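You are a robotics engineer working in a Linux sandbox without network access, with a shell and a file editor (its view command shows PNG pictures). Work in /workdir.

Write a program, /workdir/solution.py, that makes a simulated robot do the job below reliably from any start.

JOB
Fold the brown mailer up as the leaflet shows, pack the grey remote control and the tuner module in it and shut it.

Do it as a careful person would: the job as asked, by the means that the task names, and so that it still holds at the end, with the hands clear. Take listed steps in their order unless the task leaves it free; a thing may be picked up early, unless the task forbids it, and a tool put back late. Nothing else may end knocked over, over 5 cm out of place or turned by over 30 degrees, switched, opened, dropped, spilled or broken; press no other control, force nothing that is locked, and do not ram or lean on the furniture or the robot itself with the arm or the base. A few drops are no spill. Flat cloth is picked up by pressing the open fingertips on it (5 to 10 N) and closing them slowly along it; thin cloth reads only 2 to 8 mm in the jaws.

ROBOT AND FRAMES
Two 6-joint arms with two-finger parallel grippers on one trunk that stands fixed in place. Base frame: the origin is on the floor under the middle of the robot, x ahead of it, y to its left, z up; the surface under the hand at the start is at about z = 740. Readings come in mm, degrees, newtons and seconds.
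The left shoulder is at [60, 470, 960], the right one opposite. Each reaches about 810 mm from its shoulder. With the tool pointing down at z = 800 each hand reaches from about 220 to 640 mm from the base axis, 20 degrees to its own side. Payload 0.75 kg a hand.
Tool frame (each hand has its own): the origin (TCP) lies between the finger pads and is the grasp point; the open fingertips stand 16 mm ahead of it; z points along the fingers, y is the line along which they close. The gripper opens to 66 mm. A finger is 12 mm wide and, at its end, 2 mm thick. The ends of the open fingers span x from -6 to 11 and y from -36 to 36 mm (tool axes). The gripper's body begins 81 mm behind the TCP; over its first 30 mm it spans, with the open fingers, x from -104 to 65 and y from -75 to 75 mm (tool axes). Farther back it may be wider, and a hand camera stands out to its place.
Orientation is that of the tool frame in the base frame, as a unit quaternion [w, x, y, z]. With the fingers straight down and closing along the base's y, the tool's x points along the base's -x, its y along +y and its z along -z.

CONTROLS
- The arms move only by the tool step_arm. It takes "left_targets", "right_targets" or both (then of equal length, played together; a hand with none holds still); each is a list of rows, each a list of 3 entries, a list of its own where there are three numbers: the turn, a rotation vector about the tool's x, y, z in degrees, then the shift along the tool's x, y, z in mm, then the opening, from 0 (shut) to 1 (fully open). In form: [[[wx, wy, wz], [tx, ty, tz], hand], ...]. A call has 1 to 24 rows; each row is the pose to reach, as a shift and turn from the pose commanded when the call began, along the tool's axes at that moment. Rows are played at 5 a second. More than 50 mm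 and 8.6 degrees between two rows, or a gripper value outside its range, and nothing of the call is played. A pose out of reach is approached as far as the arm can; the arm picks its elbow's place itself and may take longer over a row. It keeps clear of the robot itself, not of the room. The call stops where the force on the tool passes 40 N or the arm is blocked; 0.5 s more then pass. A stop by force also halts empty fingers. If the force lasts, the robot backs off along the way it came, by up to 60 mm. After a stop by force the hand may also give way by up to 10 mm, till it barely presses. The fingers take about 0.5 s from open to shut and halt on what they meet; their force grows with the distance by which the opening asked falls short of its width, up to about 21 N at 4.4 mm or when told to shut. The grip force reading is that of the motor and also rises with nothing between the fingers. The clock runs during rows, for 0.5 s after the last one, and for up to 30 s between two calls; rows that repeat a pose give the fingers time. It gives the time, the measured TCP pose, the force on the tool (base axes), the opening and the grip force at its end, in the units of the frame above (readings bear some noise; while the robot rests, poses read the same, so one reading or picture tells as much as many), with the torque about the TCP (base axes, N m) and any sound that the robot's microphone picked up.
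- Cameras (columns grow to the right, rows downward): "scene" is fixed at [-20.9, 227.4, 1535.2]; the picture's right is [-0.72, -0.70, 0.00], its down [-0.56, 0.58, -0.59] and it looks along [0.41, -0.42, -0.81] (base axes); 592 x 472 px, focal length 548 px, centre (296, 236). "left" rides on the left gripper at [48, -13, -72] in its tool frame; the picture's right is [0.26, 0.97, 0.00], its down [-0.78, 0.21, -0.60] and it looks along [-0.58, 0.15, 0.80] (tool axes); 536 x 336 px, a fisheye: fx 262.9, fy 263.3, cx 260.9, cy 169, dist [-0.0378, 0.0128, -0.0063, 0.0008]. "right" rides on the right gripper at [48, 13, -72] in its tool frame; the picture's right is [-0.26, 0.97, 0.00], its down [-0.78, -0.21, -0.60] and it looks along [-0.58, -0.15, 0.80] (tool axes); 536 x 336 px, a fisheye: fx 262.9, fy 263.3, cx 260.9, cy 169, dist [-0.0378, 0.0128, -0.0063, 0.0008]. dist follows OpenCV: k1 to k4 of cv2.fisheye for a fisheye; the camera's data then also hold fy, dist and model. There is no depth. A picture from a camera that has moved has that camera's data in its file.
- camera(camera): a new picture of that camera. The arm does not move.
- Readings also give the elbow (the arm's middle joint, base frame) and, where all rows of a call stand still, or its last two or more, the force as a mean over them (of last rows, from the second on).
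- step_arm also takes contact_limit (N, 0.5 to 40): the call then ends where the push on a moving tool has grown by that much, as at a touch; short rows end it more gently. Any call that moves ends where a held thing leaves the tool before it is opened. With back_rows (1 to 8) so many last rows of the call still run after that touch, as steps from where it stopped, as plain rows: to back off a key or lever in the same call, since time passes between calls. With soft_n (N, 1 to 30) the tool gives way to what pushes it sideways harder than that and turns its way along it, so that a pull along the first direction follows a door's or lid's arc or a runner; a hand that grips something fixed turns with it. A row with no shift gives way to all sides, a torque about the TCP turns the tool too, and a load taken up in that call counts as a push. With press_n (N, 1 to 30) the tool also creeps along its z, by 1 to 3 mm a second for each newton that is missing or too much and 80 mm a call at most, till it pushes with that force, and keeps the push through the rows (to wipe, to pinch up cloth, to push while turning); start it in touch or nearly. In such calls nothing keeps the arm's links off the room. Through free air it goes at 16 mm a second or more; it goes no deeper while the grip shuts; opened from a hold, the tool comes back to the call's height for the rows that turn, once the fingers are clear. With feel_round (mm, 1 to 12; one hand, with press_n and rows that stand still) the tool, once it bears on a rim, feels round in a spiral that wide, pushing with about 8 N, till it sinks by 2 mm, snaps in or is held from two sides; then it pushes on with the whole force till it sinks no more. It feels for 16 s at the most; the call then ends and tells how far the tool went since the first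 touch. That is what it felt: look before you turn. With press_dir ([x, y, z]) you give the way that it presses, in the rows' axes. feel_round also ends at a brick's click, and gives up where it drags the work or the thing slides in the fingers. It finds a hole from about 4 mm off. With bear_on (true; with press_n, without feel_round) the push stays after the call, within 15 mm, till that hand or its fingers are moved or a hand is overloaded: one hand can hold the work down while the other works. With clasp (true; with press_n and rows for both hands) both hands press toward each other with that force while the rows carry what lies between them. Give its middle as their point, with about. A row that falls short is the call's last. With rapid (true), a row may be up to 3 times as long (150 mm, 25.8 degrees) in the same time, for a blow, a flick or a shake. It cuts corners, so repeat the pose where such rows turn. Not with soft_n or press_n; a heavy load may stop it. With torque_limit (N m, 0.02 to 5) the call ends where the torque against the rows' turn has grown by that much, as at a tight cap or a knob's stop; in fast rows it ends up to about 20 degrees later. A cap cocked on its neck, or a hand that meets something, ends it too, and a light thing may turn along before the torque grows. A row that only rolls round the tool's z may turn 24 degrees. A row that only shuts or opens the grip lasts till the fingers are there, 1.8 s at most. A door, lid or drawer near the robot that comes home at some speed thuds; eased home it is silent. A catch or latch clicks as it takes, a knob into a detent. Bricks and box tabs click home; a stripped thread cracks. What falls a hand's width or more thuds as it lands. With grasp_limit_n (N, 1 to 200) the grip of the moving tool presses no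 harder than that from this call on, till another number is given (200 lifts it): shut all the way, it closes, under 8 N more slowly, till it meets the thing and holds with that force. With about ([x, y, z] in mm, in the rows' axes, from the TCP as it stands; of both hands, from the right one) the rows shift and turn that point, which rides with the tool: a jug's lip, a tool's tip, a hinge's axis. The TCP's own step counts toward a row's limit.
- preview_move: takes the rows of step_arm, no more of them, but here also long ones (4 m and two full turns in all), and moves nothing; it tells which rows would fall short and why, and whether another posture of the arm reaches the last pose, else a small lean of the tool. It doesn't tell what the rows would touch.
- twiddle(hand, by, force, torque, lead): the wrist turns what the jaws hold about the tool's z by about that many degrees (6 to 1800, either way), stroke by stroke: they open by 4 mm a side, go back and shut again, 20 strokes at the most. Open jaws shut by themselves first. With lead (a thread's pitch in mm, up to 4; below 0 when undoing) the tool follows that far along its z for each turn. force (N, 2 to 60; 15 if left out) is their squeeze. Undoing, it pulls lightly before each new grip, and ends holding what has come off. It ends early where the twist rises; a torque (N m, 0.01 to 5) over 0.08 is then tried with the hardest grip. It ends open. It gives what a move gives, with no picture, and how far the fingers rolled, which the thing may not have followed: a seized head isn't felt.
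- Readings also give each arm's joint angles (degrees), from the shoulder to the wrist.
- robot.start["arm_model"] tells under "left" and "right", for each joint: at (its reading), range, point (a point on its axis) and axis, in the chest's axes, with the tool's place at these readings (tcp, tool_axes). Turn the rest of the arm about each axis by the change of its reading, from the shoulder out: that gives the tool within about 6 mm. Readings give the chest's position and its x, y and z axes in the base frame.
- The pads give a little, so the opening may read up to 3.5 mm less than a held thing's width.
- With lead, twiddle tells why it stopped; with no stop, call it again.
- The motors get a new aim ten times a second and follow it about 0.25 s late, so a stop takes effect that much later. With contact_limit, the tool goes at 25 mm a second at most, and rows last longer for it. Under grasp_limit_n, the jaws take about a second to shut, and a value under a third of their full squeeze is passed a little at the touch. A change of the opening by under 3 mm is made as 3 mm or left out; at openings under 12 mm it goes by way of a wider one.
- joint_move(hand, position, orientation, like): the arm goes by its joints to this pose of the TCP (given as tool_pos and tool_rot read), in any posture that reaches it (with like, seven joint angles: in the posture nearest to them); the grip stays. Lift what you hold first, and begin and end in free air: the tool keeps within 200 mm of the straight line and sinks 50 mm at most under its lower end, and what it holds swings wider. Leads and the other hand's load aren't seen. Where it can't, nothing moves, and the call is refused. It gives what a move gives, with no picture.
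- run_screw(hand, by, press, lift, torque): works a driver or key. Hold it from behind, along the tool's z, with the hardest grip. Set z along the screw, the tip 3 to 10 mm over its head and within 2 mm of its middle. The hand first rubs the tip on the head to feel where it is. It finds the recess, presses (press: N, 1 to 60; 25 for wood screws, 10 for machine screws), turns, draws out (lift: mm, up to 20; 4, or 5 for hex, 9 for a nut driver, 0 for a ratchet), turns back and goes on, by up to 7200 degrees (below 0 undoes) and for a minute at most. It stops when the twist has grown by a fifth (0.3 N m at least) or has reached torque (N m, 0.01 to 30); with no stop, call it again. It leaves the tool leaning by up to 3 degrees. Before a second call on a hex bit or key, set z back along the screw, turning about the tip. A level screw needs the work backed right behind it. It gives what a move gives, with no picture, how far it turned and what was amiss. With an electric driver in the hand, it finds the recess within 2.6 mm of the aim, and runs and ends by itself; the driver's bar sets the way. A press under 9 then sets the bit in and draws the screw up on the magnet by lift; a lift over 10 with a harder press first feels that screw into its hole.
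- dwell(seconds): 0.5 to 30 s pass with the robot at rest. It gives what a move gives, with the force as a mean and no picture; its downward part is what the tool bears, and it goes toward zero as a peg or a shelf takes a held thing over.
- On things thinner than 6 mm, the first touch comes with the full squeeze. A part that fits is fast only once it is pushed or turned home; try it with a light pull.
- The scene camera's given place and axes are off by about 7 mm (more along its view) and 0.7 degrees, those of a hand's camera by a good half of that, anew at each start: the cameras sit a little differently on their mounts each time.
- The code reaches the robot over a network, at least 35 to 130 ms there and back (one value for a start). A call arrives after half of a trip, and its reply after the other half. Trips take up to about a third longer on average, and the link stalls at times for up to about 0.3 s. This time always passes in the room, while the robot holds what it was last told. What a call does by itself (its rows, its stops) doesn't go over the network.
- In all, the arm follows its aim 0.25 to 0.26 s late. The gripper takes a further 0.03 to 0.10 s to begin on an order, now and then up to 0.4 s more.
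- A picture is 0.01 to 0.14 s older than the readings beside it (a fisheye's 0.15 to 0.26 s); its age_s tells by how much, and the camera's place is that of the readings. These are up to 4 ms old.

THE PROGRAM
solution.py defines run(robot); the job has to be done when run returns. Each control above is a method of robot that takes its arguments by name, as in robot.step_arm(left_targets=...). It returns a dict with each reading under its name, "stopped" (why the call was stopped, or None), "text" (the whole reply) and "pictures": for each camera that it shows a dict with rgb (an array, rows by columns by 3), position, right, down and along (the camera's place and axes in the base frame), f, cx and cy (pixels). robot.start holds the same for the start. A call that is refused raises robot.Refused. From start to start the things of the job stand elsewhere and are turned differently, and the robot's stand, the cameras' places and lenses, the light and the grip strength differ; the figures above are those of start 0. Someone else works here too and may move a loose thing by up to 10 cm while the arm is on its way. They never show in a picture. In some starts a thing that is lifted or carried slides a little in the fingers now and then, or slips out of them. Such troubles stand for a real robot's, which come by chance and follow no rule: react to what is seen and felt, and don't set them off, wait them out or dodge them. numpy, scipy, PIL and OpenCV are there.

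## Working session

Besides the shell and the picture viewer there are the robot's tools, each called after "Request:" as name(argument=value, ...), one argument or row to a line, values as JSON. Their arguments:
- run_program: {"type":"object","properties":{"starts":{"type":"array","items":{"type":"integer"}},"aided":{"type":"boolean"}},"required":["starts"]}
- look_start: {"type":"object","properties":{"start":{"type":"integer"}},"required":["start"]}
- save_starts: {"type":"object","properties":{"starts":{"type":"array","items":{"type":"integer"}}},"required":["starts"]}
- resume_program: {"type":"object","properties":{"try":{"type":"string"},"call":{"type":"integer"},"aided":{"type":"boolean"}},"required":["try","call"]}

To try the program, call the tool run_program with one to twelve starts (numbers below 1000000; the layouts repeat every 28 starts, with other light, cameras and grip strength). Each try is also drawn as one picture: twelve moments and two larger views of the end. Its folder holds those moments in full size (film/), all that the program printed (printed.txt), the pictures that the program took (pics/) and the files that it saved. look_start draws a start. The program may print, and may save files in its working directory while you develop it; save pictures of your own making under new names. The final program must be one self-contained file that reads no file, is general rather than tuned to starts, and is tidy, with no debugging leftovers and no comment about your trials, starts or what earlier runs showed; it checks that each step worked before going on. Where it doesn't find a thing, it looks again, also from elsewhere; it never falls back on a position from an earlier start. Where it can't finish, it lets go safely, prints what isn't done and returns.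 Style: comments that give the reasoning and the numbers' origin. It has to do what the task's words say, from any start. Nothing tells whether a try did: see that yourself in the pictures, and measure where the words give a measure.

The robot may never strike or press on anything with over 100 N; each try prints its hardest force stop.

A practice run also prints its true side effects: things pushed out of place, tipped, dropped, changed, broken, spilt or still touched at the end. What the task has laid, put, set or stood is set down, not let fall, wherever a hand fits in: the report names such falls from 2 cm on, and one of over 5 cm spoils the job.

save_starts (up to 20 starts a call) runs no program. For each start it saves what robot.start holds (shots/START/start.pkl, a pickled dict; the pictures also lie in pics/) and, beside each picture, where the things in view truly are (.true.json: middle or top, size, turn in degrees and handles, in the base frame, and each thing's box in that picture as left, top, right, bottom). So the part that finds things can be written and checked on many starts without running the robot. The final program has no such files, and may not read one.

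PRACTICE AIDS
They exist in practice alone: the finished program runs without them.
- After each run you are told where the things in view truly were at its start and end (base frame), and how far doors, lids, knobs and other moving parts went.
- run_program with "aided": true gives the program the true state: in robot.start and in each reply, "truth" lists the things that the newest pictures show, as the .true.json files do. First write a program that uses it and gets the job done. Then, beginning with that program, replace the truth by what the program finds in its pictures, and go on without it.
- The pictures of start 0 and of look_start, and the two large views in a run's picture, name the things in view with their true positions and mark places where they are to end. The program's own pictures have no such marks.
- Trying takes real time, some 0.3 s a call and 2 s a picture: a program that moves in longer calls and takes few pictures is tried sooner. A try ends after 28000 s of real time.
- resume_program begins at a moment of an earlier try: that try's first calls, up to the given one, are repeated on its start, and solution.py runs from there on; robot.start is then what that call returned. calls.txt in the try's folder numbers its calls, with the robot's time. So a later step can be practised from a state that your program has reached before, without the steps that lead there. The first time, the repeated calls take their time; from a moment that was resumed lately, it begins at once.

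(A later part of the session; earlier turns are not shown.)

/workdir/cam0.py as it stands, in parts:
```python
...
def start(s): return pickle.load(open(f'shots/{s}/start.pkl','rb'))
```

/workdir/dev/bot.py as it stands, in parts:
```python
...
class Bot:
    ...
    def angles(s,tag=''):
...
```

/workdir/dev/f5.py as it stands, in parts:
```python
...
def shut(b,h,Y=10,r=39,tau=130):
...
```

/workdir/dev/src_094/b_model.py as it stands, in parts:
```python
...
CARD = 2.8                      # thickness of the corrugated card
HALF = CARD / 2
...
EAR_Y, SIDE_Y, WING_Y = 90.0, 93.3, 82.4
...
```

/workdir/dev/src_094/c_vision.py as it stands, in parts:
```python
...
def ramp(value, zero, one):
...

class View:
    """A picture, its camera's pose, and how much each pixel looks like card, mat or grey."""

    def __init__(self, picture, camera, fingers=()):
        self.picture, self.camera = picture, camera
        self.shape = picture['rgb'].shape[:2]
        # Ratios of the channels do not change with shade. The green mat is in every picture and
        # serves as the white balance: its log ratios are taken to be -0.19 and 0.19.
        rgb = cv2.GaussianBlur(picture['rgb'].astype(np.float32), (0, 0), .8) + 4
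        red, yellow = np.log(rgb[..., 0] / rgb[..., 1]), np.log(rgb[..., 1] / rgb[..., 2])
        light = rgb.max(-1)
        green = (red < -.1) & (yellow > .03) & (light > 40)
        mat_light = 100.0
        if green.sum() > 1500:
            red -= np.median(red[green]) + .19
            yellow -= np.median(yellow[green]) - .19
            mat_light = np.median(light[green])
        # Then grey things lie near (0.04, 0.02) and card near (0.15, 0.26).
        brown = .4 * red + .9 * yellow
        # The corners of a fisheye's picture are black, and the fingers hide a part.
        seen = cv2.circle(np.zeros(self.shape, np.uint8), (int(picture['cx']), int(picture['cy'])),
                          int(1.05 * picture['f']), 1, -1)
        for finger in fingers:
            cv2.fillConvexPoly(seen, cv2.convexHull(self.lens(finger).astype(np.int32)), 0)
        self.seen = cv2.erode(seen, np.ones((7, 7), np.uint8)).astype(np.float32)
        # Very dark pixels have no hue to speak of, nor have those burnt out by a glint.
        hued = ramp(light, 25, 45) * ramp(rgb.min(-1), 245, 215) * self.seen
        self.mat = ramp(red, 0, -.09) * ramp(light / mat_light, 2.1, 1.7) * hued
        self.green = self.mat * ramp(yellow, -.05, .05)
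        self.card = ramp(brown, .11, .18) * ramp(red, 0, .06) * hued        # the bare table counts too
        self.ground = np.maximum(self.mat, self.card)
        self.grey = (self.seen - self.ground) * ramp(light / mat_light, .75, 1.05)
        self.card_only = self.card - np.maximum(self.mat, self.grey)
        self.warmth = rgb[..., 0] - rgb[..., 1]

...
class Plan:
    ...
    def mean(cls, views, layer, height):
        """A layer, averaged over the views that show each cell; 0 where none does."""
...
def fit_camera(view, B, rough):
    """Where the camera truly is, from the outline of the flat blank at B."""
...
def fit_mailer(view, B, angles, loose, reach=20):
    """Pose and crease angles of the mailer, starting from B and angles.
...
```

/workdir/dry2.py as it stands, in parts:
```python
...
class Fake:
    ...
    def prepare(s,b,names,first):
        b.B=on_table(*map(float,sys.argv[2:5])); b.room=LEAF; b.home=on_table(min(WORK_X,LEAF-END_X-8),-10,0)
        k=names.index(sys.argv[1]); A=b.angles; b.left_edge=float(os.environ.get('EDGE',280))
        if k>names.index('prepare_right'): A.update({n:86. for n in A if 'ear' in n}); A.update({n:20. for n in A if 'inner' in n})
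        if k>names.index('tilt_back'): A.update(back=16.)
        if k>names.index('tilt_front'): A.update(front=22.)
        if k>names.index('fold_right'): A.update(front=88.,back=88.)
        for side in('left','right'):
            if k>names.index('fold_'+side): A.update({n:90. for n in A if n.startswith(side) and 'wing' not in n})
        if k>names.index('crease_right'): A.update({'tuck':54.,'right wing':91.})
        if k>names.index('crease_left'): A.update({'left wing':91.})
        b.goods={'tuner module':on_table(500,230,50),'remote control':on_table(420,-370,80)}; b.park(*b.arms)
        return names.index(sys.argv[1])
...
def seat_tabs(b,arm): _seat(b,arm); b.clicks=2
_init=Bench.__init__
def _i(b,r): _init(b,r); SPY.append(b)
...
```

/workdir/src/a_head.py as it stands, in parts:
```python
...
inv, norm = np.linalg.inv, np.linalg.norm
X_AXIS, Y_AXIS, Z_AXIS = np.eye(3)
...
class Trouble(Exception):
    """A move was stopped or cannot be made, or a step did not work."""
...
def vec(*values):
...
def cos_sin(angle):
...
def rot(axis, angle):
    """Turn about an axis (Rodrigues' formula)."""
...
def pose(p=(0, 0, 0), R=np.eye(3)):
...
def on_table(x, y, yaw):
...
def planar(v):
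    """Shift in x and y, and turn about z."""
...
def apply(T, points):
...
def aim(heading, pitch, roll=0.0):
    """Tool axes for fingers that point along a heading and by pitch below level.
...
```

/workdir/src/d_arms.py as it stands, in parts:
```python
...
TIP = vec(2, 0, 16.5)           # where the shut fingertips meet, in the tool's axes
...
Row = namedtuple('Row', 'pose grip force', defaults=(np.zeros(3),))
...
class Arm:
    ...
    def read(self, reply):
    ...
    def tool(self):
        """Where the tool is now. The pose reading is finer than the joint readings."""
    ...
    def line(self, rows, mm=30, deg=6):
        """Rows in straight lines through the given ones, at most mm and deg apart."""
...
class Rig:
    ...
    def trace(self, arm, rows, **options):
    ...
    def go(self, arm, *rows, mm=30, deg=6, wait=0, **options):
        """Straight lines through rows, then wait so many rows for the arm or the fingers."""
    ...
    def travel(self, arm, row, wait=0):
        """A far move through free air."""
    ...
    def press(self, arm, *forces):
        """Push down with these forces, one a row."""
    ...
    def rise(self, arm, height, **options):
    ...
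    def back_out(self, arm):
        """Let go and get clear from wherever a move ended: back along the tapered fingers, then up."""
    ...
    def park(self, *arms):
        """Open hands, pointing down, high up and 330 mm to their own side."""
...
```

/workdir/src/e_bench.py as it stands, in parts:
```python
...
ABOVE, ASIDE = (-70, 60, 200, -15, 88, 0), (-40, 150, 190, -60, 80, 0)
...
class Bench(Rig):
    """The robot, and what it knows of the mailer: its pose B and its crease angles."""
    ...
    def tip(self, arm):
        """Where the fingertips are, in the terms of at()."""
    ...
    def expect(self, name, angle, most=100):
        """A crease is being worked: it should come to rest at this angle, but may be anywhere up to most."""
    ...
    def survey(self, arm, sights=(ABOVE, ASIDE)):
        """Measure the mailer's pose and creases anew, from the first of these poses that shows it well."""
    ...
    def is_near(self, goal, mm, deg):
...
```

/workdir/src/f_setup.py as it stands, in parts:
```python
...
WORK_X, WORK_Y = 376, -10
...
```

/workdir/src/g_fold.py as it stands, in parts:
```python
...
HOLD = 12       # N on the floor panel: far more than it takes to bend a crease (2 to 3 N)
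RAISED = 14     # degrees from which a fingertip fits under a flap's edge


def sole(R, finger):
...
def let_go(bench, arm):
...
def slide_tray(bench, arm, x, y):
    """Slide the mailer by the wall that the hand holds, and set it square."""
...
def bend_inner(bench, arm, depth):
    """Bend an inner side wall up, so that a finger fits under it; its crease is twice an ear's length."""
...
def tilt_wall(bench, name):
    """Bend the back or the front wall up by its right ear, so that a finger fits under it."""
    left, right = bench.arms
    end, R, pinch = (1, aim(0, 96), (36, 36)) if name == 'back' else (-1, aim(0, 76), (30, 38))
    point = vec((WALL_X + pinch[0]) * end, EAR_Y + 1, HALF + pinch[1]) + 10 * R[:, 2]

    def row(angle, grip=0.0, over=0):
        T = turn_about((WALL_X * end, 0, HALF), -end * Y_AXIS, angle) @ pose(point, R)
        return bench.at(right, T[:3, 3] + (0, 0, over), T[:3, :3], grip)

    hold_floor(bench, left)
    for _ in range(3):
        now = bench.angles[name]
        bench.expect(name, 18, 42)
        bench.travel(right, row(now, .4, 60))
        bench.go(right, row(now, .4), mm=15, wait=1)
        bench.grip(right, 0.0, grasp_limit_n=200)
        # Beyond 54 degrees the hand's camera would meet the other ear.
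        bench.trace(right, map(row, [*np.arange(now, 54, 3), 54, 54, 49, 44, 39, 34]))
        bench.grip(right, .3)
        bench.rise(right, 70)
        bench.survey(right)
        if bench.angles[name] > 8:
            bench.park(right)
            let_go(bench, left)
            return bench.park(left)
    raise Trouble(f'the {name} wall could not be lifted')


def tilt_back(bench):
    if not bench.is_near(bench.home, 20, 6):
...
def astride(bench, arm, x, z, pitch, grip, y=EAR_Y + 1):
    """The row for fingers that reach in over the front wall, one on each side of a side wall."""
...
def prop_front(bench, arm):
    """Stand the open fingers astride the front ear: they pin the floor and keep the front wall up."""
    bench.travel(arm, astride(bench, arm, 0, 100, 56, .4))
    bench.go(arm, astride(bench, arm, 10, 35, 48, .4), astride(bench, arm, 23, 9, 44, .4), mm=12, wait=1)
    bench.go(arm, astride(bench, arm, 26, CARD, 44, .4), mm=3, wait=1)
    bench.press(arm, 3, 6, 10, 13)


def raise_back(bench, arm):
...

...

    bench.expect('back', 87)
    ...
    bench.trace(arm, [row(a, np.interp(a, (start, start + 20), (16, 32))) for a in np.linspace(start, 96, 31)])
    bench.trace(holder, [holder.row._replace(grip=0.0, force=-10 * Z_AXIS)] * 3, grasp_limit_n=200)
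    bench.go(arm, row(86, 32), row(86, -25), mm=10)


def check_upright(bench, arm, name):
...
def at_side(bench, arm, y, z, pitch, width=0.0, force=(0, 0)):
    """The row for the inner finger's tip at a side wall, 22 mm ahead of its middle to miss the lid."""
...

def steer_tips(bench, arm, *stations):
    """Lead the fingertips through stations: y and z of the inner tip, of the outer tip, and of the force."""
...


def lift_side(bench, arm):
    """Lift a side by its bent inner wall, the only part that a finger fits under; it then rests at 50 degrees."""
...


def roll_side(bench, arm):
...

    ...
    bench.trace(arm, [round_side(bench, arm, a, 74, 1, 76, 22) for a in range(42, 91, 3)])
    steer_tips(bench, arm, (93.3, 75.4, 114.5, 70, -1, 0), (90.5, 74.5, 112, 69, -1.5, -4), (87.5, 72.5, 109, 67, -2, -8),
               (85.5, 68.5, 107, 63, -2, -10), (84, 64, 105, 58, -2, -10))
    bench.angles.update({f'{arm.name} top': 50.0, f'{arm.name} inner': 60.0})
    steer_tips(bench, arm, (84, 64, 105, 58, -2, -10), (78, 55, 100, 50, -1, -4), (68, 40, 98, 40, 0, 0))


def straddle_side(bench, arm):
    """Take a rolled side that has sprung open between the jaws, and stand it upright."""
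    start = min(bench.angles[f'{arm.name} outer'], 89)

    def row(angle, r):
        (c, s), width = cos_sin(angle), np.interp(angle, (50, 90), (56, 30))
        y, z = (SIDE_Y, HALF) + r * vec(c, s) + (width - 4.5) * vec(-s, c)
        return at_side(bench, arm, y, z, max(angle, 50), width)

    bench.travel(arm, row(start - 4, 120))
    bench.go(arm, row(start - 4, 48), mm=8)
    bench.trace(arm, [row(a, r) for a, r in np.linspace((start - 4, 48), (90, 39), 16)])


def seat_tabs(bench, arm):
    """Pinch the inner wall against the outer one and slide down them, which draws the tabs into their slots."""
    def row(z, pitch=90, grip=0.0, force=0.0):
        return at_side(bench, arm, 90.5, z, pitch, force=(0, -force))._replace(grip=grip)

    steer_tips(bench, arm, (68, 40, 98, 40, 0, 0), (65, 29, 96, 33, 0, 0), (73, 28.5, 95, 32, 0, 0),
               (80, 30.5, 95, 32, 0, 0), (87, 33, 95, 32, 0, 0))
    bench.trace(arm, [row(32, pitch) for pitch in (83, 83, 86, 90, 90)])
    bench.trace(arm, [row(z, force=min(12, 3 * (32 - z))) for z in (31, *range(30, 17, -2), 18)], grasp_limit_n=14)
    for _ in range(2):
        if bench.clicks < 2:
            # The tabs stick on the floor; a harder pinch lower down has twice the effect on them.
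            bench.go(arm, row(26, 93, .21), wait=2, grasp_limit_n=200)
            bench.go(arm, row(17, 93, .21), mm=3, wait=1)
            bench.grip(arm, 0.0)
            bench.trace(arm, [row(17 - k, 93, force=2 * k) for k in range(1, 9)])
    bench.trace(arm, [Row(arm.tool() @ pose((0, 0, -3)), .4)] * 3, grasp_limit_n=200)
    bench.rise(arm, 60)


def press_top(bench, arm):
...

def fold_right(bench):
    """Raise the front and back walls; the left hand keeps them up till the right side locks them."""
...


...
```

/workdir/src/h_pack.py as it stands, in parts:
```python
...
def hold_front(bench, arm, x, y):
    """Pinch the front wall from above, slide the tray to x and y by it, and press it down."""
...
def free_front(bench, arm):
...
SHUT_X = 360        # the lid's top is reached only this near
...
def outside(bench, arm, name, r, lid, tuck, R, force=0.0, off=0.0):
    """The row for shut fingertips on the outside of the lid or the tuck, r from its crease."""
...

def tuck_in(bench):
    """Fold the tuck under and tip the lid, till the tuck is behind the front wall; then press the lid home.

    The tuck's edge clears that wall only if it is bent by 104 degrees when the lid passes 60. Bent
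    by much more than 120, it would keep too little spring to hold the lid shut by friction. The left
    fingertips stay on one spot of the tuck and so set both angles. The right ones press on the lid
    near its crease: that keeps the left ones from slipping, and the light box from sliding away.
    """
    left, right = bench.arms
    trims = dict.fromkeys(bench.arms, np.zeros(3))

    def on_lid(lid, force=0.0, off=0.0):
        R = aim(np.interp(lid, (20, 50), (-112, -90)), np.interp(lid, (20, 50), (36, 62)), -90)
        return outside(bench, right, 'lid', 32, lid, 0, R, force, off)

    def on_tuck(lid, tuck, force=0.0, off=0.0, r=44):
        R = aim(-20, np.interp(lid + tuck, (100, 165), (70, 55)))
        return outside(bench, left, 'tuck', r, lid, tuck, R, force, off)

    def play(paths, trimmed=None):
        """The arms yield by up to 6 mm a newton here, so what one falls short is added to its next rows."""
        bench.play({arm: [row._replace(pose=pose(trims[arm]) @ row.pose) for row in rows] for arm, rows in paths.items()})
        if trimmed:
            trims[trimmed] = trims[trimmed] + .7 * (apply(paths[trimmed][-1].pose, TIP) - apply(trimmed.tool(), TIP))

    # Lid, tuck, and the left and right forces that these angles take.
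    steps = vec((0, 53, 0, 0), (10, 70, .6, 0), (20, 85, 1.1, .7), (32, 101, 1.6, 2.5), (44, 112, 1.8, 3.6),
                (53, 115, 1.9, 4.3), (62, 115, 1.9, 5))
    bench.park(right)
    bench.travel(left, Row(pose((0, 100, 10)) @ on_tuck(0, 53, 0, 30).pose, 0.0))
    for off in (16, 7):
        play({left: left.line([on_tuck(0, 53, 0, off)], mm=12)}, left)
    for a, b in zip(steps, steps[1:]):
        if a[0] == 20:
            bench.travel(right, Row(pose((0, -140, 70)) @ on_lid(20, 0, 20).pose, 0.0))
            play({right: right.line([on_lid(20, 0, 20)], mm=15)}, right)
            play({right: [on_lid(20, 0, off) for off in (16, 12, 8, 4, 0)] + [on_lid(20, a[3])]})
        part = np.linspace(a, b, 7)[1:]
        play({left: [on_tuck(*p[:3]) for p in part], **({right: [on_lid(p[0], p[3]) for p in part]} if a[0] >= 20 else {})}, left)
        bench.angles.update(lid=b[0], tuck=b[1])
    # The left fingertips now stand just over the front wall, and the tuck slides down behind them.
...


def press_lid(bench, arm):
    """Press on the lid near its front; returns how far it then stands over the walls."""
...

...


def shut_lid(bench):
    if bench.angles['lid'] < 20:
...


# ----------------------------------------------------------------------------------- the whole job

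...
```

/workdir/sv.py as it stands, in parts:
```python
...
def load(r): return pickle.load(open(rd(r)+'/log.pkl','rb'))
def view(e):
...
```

View /workdir/v/a.png

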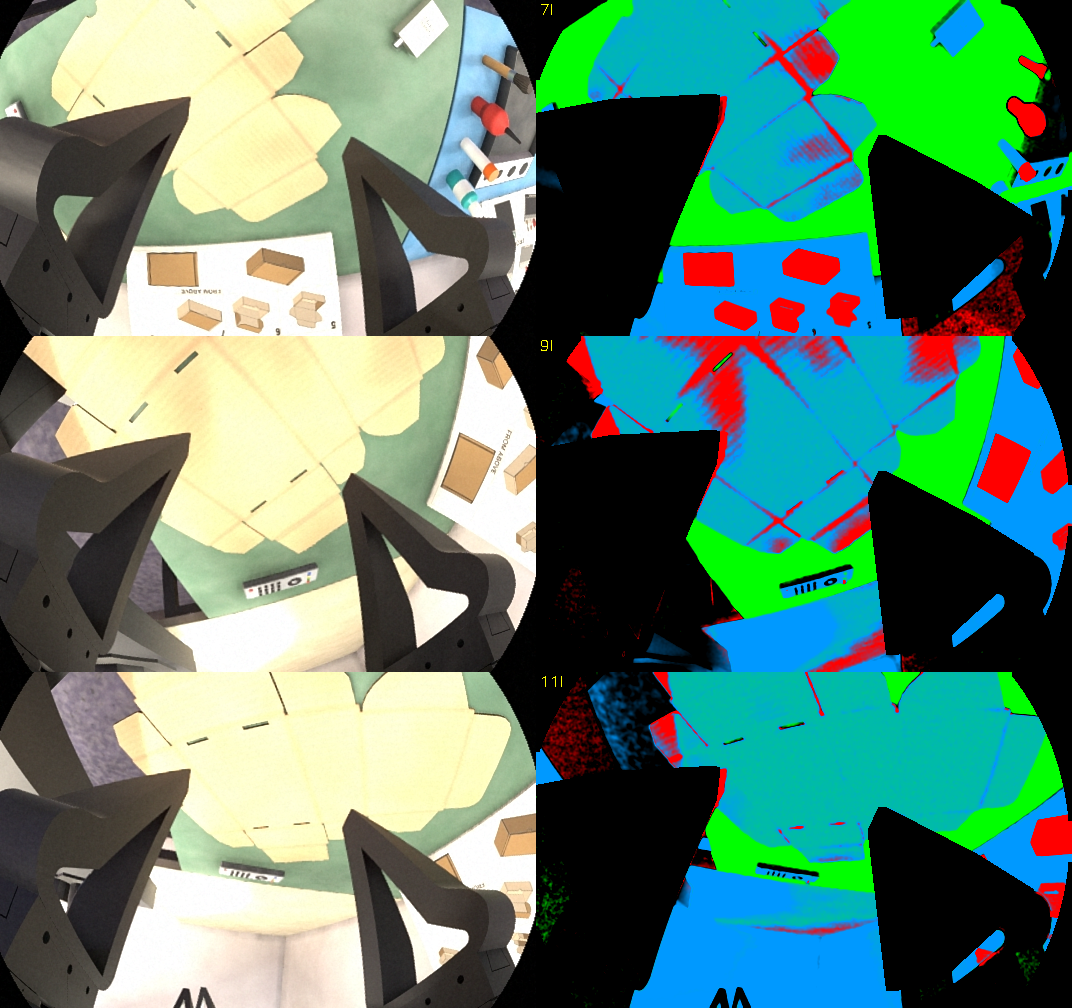

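```bash
cd /workdir && awk '/#330 TROUBLE/{f=1} /#426 TROUBLE/{f=0} f' runs/095_start43/say.txt | grep -E "SURVEY|STOP|B\[|front=|back=|TROUBLE" | cut -c1-165 | head -48; cat > /tmp/b.py <<'EOF'
import sys,glob,pickle; sys.path.insert(0,'/workdir')
from sv import *
out=[]
for f in sorted(glob.glob('/workdir/shots/*/start.pkl')):
    s=pickle.load(open(f,'rb'))
    for c,p in s['pictures'].items():
        rgb=p['rgb'].astype(float)+4; g=(np.log(rgb[...,0]/rgb[...,1])<-.1)&(np.log(rgb[...,1]/rgb[...,2])>.03)&(rgb.max(-1)>40)
        out.append((np.median(rgb[g][:,1])-4 if g.sum()>1500 else 0,f.split('/')[-2],c))
print(len(out),[ (int(a),b,c[0]) for a,b,c in sorted(out)[-12:]],[ (int(a),b,c[0]) for a,b,c in sorted(out)[:8]])
EOF
python3 /tmp/b.py
```

```text
#330 TROUBLE ['fold_right:1510', 'lock_side:1492'] Trouble('the tabs of the right wall did not click home')
#334 . back_out:3 l [15.  83.4  8. ] e [-1 -2  0] F [-1  1 -3] w 18.2 o 3 front=52 back=44 lfear=85 lbear=82 lout=0 rinn=62 B[402 -18  -1]
#335 . back_out:12 l [-36.1  88.1  58.8] e [0 0 0] F [ 2 -6 -6] w 18.2 o 3 front=50 lfear=82 rout=50
#343 SURVEY take_stock:6 r True n348 s0.83 e0.28 B [406. -15.  -1.] off [3.2 2.8 0.1] front=50/50 back=44/44 lbear=90/82 rtop=56/44 rinn=51/62
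#349 SURVEY hold_floor:6 r True n345 s0.82 e0.25 B [407. -16.  -1.] off [4.2 2.3 0.2] lbear=90/82 rtop=57/44 rinn=49/62
#353 . raise_front:15 r [-20.2  48.1  43.8] e [ 5  4 -2] F [-8  6  2] w 66.1 o 16 front=90 rfear=86 rbear=82 rout=47 rinn=64 B[407 -18   1]
#354 . raise_front:16 r [-52.3  44.3  34.7] e [ 5  0 -1] F [10 -9  0] w 3.1 o 16 front=84 rfear=84 B[409 -18   3]
#355 . let_go:1 l [19.5 40.8  4.7] e [-2 -2  1] F [0 0 2] w 0.0 o 7 front=87 lbear=80 B[405 -21   0]
#359 SURVEY check_upright:2 l True n280 s0.88 e0.23 B [407. -17.  -1.] off [2.7 3.8 0.4] front=92/87 lbear=90/78 rout=53/46 rtop=53/45 rinn=51/64
#362 . prop_front:4 l [27.8 89.6 11.3] e [ 2 -1  5] F [-3  5  7] w 26.0 o 4  B[405 -24  -2]
#368 SURVEY check_upright:2 r True n283 s0.93 e0.19 B [408. -23.  -2.] off [3.3 1.6 0.3] front=90/86 rtop=55/45 rinn=52/64
#372 . raise_back:15 r [ 23.9  41.7 214. ] e [ 3  2 -4] F [ 8 -4 -3] w 66.1 o 25 back=88 lid=7
#373 . raise_back:16 l [19.2 94.1  7.3] e [-3 -3  1] F [-1  0 20] w 2.2 o 7 lfear=88 lbear=90 B[410 -22   1]
#376 SURVEY check_upright:2 r True n283 s0.86 e0.43 B [414. -15.   1.] off [4.2 6.5 0.4] back=90/89 lfear=81/88 rtop=52/45 rinn=50/64
#379 . straddle_side:11 r [-13.5  78.   57.1] e [ 8 -5 17] F [-7 11 17] w 46.2 o 18 front=92 back=84 lbear=92 rfear=135 rbear=88 rout=84 rtop=-5 rinn=117 B[414 -17  
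#382 STOP stopped in row 4 (right hand): the force on the tool passed its limit at 41 N (t
#383 . seat_tabs:8 r [-11.1  80.7  60.6] e [0 1 0] F [ 1 -3  2] w 31.1 o 19 front=90 rfear=130 rtop=7 rinn=106
#389 SURVEY lock_side:20 r True n296 s0.89 e0.25 B [418. -12.   4.] off [ 4.   3.4 -0.4] lfear=81/87 rout=48/81 rtop=55/12 rinn=21/70
#392 . straddle_side:11 r [-13.   77.2  59.1] e [ 9 -6 19] F [-8  9 17] w 40.6 o 25 lbear=94 lout=2 rfear=89 rbear=130 rout=87 rtop=-7 rinn=119 B[420 -13   7]
#393 . steer_tips:7 r [-12.4  81.5  58.9] e [ 10 -10  26] F [ 0 -2 18] w 29.4 o 21 rbear=128 rtop=-13 rinn=125 B[422 -12   8]
#395 STOP stopped in row 5 (right hand): the force on the tool passed its limit at 40 N (t
#397 . back_out:3 r [-13.1  78.7  57.9] e [0 0 0] F [-1  0 -5] w 50.4 o 22 lbear=89 rbear=89 rout=82 rtop=17 rinn=98 B[419 -15   5]
#398 . back_out:12 r [-32.4  80.6 146.7] e [ 1 -2  8] F [ 1 -1 -5] w 50.4 o 21 back=89 rfear=86 rtop=11 rinn=72 B[417 -16   5]
#402 SURVEY lock_side:20 r True n328 s0.92 e0.21 B [421. -12.   4.] off [ 4.2  4.1 -0.5] front=85/90 lfear=81/87 lbear=94/88 rout=47/82 rtop=53/11 rinn=27/72
#405 . straddle_side:11 r [-9.6 84.6 58.3] e [12  2 18] F [-10  14  20] w 45.9 o 25 back=92 lbear=94 rfear=89 rbear=125 rout=79 rtop=-2 rinn=118 B[423 -12   9]
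#406 . steer_tips:7 r [-5.4 90.1 61.3] e [17 -1 29] F [ 0  3 21] w 28.3 o 24 lbear=96 rbear=122 B[427  -9  11]
#408 STOP stopped in row 4 (right hand): the force on the tool passed its limit at 42 N (t
#409 . seat_tabs:8 r [-5.2 88.1 61.5] e [0 0 0] F [ 1 -1  2] w 32.2 o 22 lfear=86 lbear=92 rbear=118 rtop=12 rinn=106 B[426 -11   9]
#410 . back_out:3 r [-3.1 88.1 62.9] e [2 0 1] F [ 0  1 -5] w 48.2 o 23 back=90 lbear=88 rbear=88 rout=74 rtop=19 rinn=98 B[423 -14   7]
#413 . lock_side:20 r [-38.  149.2 198.3] e [ 2 -1  8] F [ 2 -2 -1] w 66.1 o 22  B[421 -15   6]
#415 SURVEY lock_side:20 r True n323 s0.92 e0.23 B [425. -10.   6.] off [ 4.3  4.5 -0.2] lbear=95/88 rout=47/74 rtop=55/11 rinn=21/73
#418 . straddle_side:11 r [-11.7  83.7  57.9] e [10  1 18] F [-12  14  20] w 45.9 o 20 front=92 lbear=91 rfear=129 rout=80 rtop=-1 rinn=116 B[425 -12   9]
#419 STOP stopped in row 5 (right hand): the force on the tool passed its limit at 40 N (t
#420 . steer_tips:7 r [-10.9  81.8  56.8] e [ 0  0 -1] F [ 4 -5 -1] w 47.3 o 20 front=90 lbear=89 rfear=89 rtop=22 rinn=101
#422 . back_out:12 r [-28.4  73.3 148. ] e [ 2 -1 10] F [ 2 -1 -4] w 63.3 o 21 rinn=73 B[424 -13   7]
#426 SURVEY lock_side:20 r True n334 s0.92 e0.25 B [427.  -9.   7.] off [ 4.2  4.8 -0.2] front=85/90 lbear=96/88 rfear=83/88 rout=47/74 rtop=55/11 rinn=21/73
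120 [(134, '2', 'l'), (137, '8', 's'), (139, '27', 'l'), (140, '35', 'r'), (140, '5', 'l'), (143, '25', 'l'), (148, '29', 'l'), (157, '0', 'l'), (158, '1', 'l'), (159, '34', 'l'), (160, '18', 'l'), (200, '36', 'l')] [(0, '13', 'l'), (61, '24', 's'), (75, '29', 's'), (77, '31', 'l'), (80, '33', 's'), (81, '17', 'r'), (82, '12', 'r'), (83, '38', 's')]
```

```bash
cd /workdir && python3 - <<'EOF'
p='src/c_vision.py'; s=open(p).read()
s=s.replace("""        # Then grey things lie near (0.04, 0.02) and card near (0.15, 0.26).
        brown =""","""        # Then grey things lie near (0.04, 0.02) and card near (0.15, 0.26). In a bright picture card
        # clips in red, and then in green; what is lost is put back along the line between those two.
        yellow *= 1 + .6 * ramp(rgb[..., 1], 250, 258)
        red += ramp(rgb[..., 0], 243, 255) * np.maximum(.04 + .45 * yellow - red, 0)
        brown =""")
s=s.replace("self.warmth = rgb[..., 0] - rgb[..., 1]","self.warmth = rgb @ np.float32(WARM)")
s=s.replace("class View:","WARM = (1, -1, 0)\nclass View:")
open(p,'w').write(s)
EOF
cat > /tmp/c.py <<'EOF'
import sys; sys.path.insert(0,'/workdir')
import sv
from sv import *
def boosted(e,k):
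    e=dict(e); e['picture']=dict(e['picture']); e['picture']['rgb']=np.clip(e['picture']['rgb']*k,0,255).astype(np.uint8); return e
def matl(e):
    rgb=e['picture']['rgb'].astype(float)+4; g=(np.log(rgb[...,0]/rgb[...,1])<-.1)&(np.log(rgb[...,1]/rgb[...,2])>.03)&(rgb.max(-1)>40); return np.median(rgb[g][:,1])-4
for W in ((1,-1,0),(2,-1,-1)):
    sv.WARM=W
    L=load('95_36'); print(W,[f"{f.count}/{f.share:.2f}/{f.error:.2f}" for e in L[1:5] for f in [fit_camera(view(e),e['B'],True)[1]]])
    for level in (None,55,200,235):
        res=[]
        for r in('95_30','95_38'):
            for e in [e for e in load(r) if 'fitB' in e][::3]:
                b=boosted(e,level/matl(e)) if level else e
                B,a,f=fit_mailer(view(b),e['fitB']@planar((4,-3,1)),e['fit'],{n:5 if abs(v)>5 else 1 for n,v in e['fit'].items()})
                res.append((f.share,f.error,f.count,*(B-e['fitB'])[:2,3]))
        res=np.array(res); print('  ',level,'share mean %.2f min %.2f err %.2f n %.0f'%(res[:,0].mean(),res[:,0].min(),res[:,1].mean(),res[:,2].mean()),'shift rms',np.sqrt((res[:,3:]**2).mean(0)),abs(res[:,3:]).max(0))
EOF
python3 /tmp/c.py
```

```text
(1, -1, 0) ['317/0.99/0.19', '190/0.84/0.24', '237/0.81/0.25', '222/0.94/0.15']
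   None share mean 0.90 min 0.67 err 0.25 n 289 shift rms [0.  0.1] [0.2 0.2]
   55 share mean 0.83 min 0.48 err 0.25 n 270 shift rms [0.1 0.1] [0.4 0.5]
   200 share mean 0.87 min 0.64 err 0.36 n 271 shift rms [0.9 0.6] [2.2 1.2]
   235 share mean 0.75 min 0.32 err 0.36 n 226 shift rms [1.  0.8] [2.6 1.6]
(2, -1, -1) ['334/1.00/0.21', '190/0.85/0.20', '235/0.80/0.22', '217/0.93/0.16']
   None share mean 0.90 min 0.66 err 0.24 n 289 shift rms [0.1 0.2] [0.3 0.6]
   55 share mean 0.83 min 0.48 err 0.24 n 271 shift rms [0.2 0.2] [0.7 0.5]
   200 share mean 0.88 min 0.68 err 0.35 n 275 shift rms [0.8 0.5] [2.  1.1]
   235 share mean 0.76 min 0.38 err 0.37 n 231 shift rms [1.  0.8] [2.8 1.8]
```

```bash
cd /workdir && python3 - <<'EOF'
p='src/c_vision.py'; s=open(p).read()
s=s.replace("WARM = (1, -1, 0)\n","").replace("np.float32(WARM)","np.float32((2, -1, -1))")
open(p,'w').write(s)

p='src/g_fold.py'; s=open(p).read()
s=s.replace("""    bench.go(arm, astride(bench, arm, 26, CARD, 44, .4), mm=3, wait=1)
    bench.press(arm, 3, 6, 10, 13)
""","""    bench.go(arm, astride(bench, arm, 26, CARD, 44, .4), mm=3, wait=1)
    # The wall springs back with 2 N. Were it to lean out by 5 degrees, its ear would block the side wall's top.
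    bench.trace(arm, [arm.row._replace(force=bench.B[:3, :3] @ (2 * k, 0, -12 * k)) for k in (.25, .5, .75, 1)])
""")
s=s.replace("holder.row._replace(grip=0.0, force=-10 * Z_AXIS)","holder.row._replace(grip=0.0)")
a=s.index("    steer_tips(bench, arm, (93.3, 75.4"); b=s.index("def fold_right(")
s=s[:a]+'''    steer_tips(bench, arm, (93.3, 75.4, 114.5, 70, -1, 0), (90.5, 74.5, 112, 69, -1.5, -4),
               (87.5, 72.5, 109, 67, -2, -8), (85.5, 68.5, 107, 63, -2, -10), TOP_FOLDED)
    bench.angles[f'{arm.name} top'] = 45.0
    # A folded top lets the hand sink under its row; a finger that has slid onto the top itself stays higher.
    if bench.tip(arm)[2] > 61.5:
        raise Trouble('the top of the side wall did not fold')


def roll_again(bench, arm):
    """Stand up a rolled side that has sprung open. Its inner wall now points inward, so the outer finger pushes."""
    def station(angle, r):
        (c, s), (across_z, across_y) = cos_sin(angle), 64 * vec(*cos_sin(np.interp(angle, (45, 90), (42, 50))))
        y, z = SIDE_Y + r * c + HALF * s, HALF + r * s - HALF * c
        return y - across_y, z + across_z, y, z, 0, 0

    start = min(bench.angles[f'{arm.name} outer'], 88) - 10
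    bench.travel(arm, between(bench, arm, station(start, 115)))
    steer_tips(bench, arm, station(start, 115), station(start, 80), *(station(a, 56) for a in np.linspace(start, 90, 5)),
               (66, 84, 95, 57, 0, 0), (80, 73, 96, 58, 0, 0), (82, 66, 99, 57, -1, -6), TOP_FOLDED)


def seat_tabs(bench, arm):
    """Swing the inner wall down, pinch it to the outer one and slide down both, which draws the tabs into their slots."""
    def row(z, pitch=90, force=0.0):
        return at_side(bench, arm, 90.5, z, pitch, force=(0, -force))

    bench.angles[f'{arm.name} inner'] = 62.0
    steer_tips(bench, arm, TOP_FOLDED, (78, 55, 100, 50, -1, -4), (68, 40, 98, 40, 0, 0), (65, 29, 96, 33, 0, 0),
               (73, 28.5, 95, 32, 0, 0), (80, 30.5, 95, 32, 0, 0), (87, 33, 95, 32, 0, 0))
    bench.trace(arm, [row(32, pitch) for pitch in (83, 83, 86, 90, 90)])
    bench.trace(arm, [row(z, force=min(12, 3 * (32 - z))) for z in (31, *range(30, 17, -2), 18)], grasp_limit_n=14)
    bench.trace(arm, [Row(arm.tool() @ pose((0, 0, -3)), .4)] * 3, grasp_limit_n=200)
    bench.rise(arm, 60)


def press_top(bench, arm):
    """Press on the inner edge of the wall's top, which takes the tabs their last two millimetres."""
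    bench.travel(arm, at_side(bench, arm, 88, 120, 90))
    bench.go(arm, at_side(bench, arm, 88, 80, 90), at_side(bench, arm, 88, 69, 90), mm=6, wait=1)
    bench.trace(arm, [at_side(bench, arm, 88, 65, 90, force=(0, -force)) for force in (3, 6, 9, 12, 15, 17, 17)])
    bench.rise(arm, 60)


def lock_side(bench, arm):
    """Roll a side wall over its ears till both tabs click; a new try goes on from how the wall is found."""
    outer, top, inner = (f'{arm.name} {part}' for part in ('outer', 'top', 'inner'))
    bench.clicks = 0
    for _ in range(4):
        try:
            if bench.angles[outer] < 30:
                if bench.angles[inner] < RAISED - 4:
                    bend_inner(bench, arm, 2.5)
                lift_side(bench, arm)
            (roll_side if bench.angles[inner] < 42 else roll_again)(bench, arm)
            seat_tabs(bench, arm)
        except Trouble:
            bench.back_out(arm)
        bench.expect(outer, 90 if bench.clicks else 50, 90)
        bench.survey(arm, (ASIDE, ABOVE))
        if bench.angles[outer] > 78:        # only its tabs can keep it up
            press_top(bench, arm)
            if bench.clicks >= 2:
                bench.angles.update(dict.fromkeys((outer, top, inner), 90.0))
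                bench.locked.add(arm.name)
                return bench.park(arm)
    raise Trouble(f'the tabs of the {arm.name} wall did not click home')


'''+s[b:]
a=s.index("def steer_tips("); b=s.index("def lift_side(")
s=s[:a]+'''def between(bench, arm, station):
    """The row for a station: y and z of the inner fingertip, of the outer one, and of the force."""
    y, z, outer_y, outer_z, *force = station
    across = outer_y - y, z - outer_z
    return at_side(bench, arm, y, z, np.degrees(np.arctan2(*across)), norm(across), force)


def steer_tips(bench, arm, *stations):
    bench.trace(arm, [between(bench, arm, station) for a, b in zip(stations, stations[1:])
                      for station in np.linspace(a, b, 5)[1:]])


'''+s[b:]
s=s.replace("RAISED = 14     # degrees from which a fingertip fits under a flap's edge\n","RAISED = 14     # degrees from which a fingertip fits under a flap's edge\nTOP_FOLDED = (84, 64, 105, 58, -2, -10)     # see between()\n")
s=s.replace("""    let_go(bench, left)
    check_upright(bench, left, 'front')
""","""    let_go(bench, left)
    if not bench.is_near(on_table(WORK_X, WORK_Y, 0), 18, 6):
        bench.park(left)
        slide_tray(bench, right, WORK_X, WORK_Y)
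    check_upright(bench, left, 'front')
""")
open(p,'w').write(s)

p='src/h_pack.py'; s=open(p).read()
a=s.index("def tuck_in("); b=s.index("def press_lid(")
s=s[:a]+'''def tuck_in(bench):
    """Fold the tuck under and tip the lid, till the tuck is behind the front wall; then press the lid home.

    The tuck's edge clears that wall only if it is bent by 104 degrees when the lid passes 60. Bent
    by much more than 120, it would keep too little spring to hold the lid shut. The left fingertips
    bend the tuck. The right ones tip the lid a little faster, so that the tuck slides down the left
    ones and not off them; their push also keeps the light box from sliding away.
    """
    left, right = bench.arms
    trims = dict.fromkeys(bench.arms, np.zeros(3))

    def on_lid(lid, force=0.0, off=0.0):
        R = aim(np.interp(lid, (20, 50), (-112, -90)), np.interp(lid, (20, 50), (36, 62)), -90)
        return outside(bench, right, 'lid', 50, lid, 0, R, force, off - 1.5)

    def on_tuck(lid, tuck, r, force=0.0, off=0.0):
        return outside(bench, left, 'tuck', r, lid, tuck, aim(-20, np.interp(lid + tuck, (100, 165), (70, 55))), force, off)

    def play(paths, lid):
        """The arms yield by up to 6 mm a newton here, so what one falls short is added to its next rows."""
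        bench.play({arm: [row._replace(pose=pose(trims[arm]) @ row.pose) for row in paths[arm]] for arm in paths})
        across = bench.B[:3, :3] @ rot(Y_AXIS, -lid) @ X_AXIS
        for arm, rows in paths.items():
            short = apply(rows[-1].pose, TIP) - apply(arm.tool(), TIP)
            # Along the lid, the right hand would only drag the box.
            trims[arm] = trims[arm] + .6 * (short if arm is left else across * (across @ short))

    # The lid's and the tuck's angle, the left fingertips' distance from the crease, and both hands' forces.
    stations = vec((0, 53, 44, 0, 0), (10, 70, 44, .6, 0), (20, 85, 43, 1.1, .5), (32, 101, 41, 1.6, 1.3),
                   (44, 111, 38, 2, 2.4), (53, 114, 36, 2.2, 3.2), (62, 114, 33, 2.4, 3.7), (71, 108, 28, 2.4, 4))
    stations[:, 0] = stations[:, 0].clip(bench.angles['lid'])       # after a miss, the lid rests half shut
    bench.travel(left, Row(pose((0, 100, 10)) @ on_tuck(*stations[0, :4], 30).pose, 0.0))
    for off in (16, 7):
        play({left: left.line([on_tuck(*stations[0, :4], off)], mm=12)}, 0)
    for a, b in zip(stations, stations[1:3]):
        play({left: [on_tuck(*p[:4]) for p in np.linspace(a, b, 7)[1:]]}, 0)
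    lid, force = stations[2, 0], stations[2, 4]
    bench.travel(right, Row(pose((0, -140, 70)) @ on_lid(lid, 0, 20).pose, 0.0))
    play({right: right.line([on_lid(lid, 0, 20)], mm=15)}, lid)
    play({right: [on_lid(lid, 0, off) for off in (16, 12, 8, 4, 0)] + [on_lid(lid, force)]}, lid)
    for a, b in zip(stations[2:], stations[3:]):
        for part in np.split(np.linspace(a, b, 9)[1:], 2):
            play({left: [on_tuck(*p[:4]) for p in part], right: [on_lid(p[0], p[4]) for p in part]}, part[-1, 0])
    # The tuck's edge is now 17 mm down behind the front wall.
    play({left: [on_tuck(71, 107, 28, force, off) for force, off in ((1.5, 0), (.7, 0), (0, 5), (0, 15), (0, 25), (0, 35))],
          right: [on_lid(lid, 5) for lid in (73, 75, 77, 79, 81, 83)]}, 83)
    play({right: [on_lid(90, force) for force in (6, 8, 10, 10, 6, 3, 0)]}, 90)
    bench.play({arm: arm.line([Row(pose(90 * Z_AXIS) @ arm.row.pose, 0.0)]) for arm in bench.arms})
    bench.park(*bench.arms)


'''+s[b:]
a=s.index("def shut_lid("); b=s.index("# ----------------------------------------------------------------------------------- the whole job")
s=s[:a]+'''def check_lid(bench):
    bench.expect('lid', 90, 90)
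    bench.angles['tuck'] = 60.0     # as it rests when it is free; in the box it is out of sight
    bench.survey(bench.right, (ASIDE, ABOVE))
    if bench.angles['lid'] < 72:
        raise Trouble('the lid did not stay shut')


def shut_lid(bench):
    if bench.angles['lid'] < 62:
        if not bench.is_near(on_table(SHUT_X, bench.B[1, 3], 0), 30, 10) and bench.angles['lid'] < 20:
            hold_front(bench, bench.right, SHUT_X, 0)
            free_front(bench, bench.right)
        bench.survey(bench.left, (ASIDE, ABOVE))
        bench.park(bench.left)
        bench.doubts['lid'] = np.linspace(0, 90, 13)
        tuck_in(bench)
    check_lid(bench)
    if press_lid(bench, bench.right) > 7:
        raise Trouble('something keeps the lid from shutting fully')
    check_lid(bench)
    bench.park(bench.right)


'''+s[b:]
open(p,'w').write(s)
EOF
grep -n "tuck" src/h_pack.py | head -5 >/dev/null; ./mk.sh; python3 dry2.py shut_lid 360 0 0
```

```text
   tuck_in:38 ['shut_lid'] rbody tuck:-5
   tuck_in:39 ['shut_lid'] rbody lid:-5 rbody tuck:-5 rbody rwin:-5
   tuck_in:42 ['shut_lid'] rbody lid:-5 rbody tuck:-5 rbody rwin:-5
   tuck_in:42 ['shut_lid'] rbody lid:-5 rbody tuck:-5 rbody rwin:-5
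   tuck_in:42 ['shut_lid'] rbody lid:-5 rbody tuck:-5 rbody rwin:-5
   tuck_in:42 ['shut_lid'] rbody lid:-4 rbody tuck:-5 rbody rwin:-5
   tuck_in:42 ['shut_lid'] rbody lid:-2 rbody tuck:-5 rbody rwin:-5
   tuck_in:42 ['shut_lid'] rbody tuck:-5 rbody rwin:-2
   tuck_in:42 ['shut_lid'] rbody tuck:-5 rbody rwin:-2
   tuck_in:42 ['shut_lid'] rbody tuck:-5 rbody rwin:-2
   tuck_in:42 ['shut_lid'] rbody tuck:-5 rbody rwin:-2
   tuck_in:42 ['shut_lid'] ldeck:-5 rbody tuck:-5 rbody rwin:-2
   tuck_in:44 ['shut_lid'] ldeck:-6 rbody tuck:-5 rbody rwin:-5
   tuck_in:46 ['shut_lid'] rbody tuck:-5 rbody rwin:-5
   tuck_in:47 ['shut_lid'] rbody tuck:-5 rbody rwin:-2
   tuck_in:48 ['shut_lid'] r~tuck:-11
ok
32 calls 58.599999999999994 s
```

```bash
cd /workdir && python3 - <<'EOF'
p='dry2.py'; s=open(p).read()
s=s.replace("_init=Bench.__init__","""_out=outside
def outside(b,arm,name,r,lid,tuck,R,force=0.,off=0.):
    b.angles['lid']=lid
    if name=='tuck': b.angles['tuck']=tuck
    return _out(b,arm,name,r,lid,tuck,R,0.,off)
if os.environ.get('AGAIN'):
    _ls=lock_side
    def lock_side(b,arm):
        b.angles.update({arm.name+' outer':50.,arm.name+' top':45.,arm.name+' inner':62.}); _ls(b,arm)
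_init=Bench.__init__""")
s=s.replace("b.goods={'tuner","A['lid']=float(os.environ.get('LID',0)); b.goods={'tuner")
open(p,'w').write(s)
EOF
python3 dry2.py shut_lid 360 0 0; LID=48 python3 dry2.py shut_lid 360 0 0; AGAIN=1 UNTIL=fold_left python3 dry2.py fold_right 376 -10 0
```

```text
   tuck_in:39 ['shut_lid'] rbody lid:-5 rbody tuck:-4 rbody rwin:-1
   tuck_in:42 ['shut_lid'] rbody lid:-5 rbody tuck:-4
   tuck_in:44 ['shut_lid'] ldeck:-2
ok
32 calls 58.400000000000006 s
   tuck_in:44 ['shut_lid'] ldeck:-2
ok
32 calls 58.0 s
   prop_front:3 ['fold_right'] ltable:-9 lbody front:-2
   prop_front:4 ['fold_right'] ltable:-16 lbody front:-5 lbody lfear:-3
   prop_front:6 ['fold_right'] ltable:-16 lbody front:-5 lbody lfear:-3
   raise_back:12 ['fold_right'] r~tuck:-11 r~rwin:-9
   raise_back:16 ['fold_right'] ltable:-16 lbody front:-5 lbody lfear:-3
   steer_tips:1 ['fold_right'] rbody lid:-0 rbody tuck:-2
   seat_tabs:8 ['fold_right'] rbody tuck:-2
   seat_tabs:9 ['fold_right'] rbody lid:-2 rbody tuck:-3 rbody rwin:-1
   press_top:4 ['fold_right'] rbody tuck:-0
   fold_right:19 ['fold_right'] ltable:-16 lbody front:-5 lbody lfear:-3
   fold_left:18 ['fold_left'] rbody front:-0
   fold_left:19 ['fold_left'] rbody front:-0
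   fold_left:20 ['fold_left'] rbody front:-0
   steer_tips:1 ['fold_left'] ljoint:-1
   steer_tips:1 ['fold_left'] lbody lid:-0 lbody tuck:-2 hands:-3
   seat_tabs:8 ['fold_left'] lbody tuck:-2
   seat_tabs:9 ['fold_left'] lbody lid:-2 lbody tuck:-3 lbody lwin:-1
   press_top:4 ['fold_left'] lbody tuck:-0
   fold_left:23 ['fold_left'] rbody front:-0
   slide_tray:3 ['fold_left'] rbody front:-0
   fold_left:25 ['fold_left'] rbody front:-0
ok
79 calls 203.4 s
```

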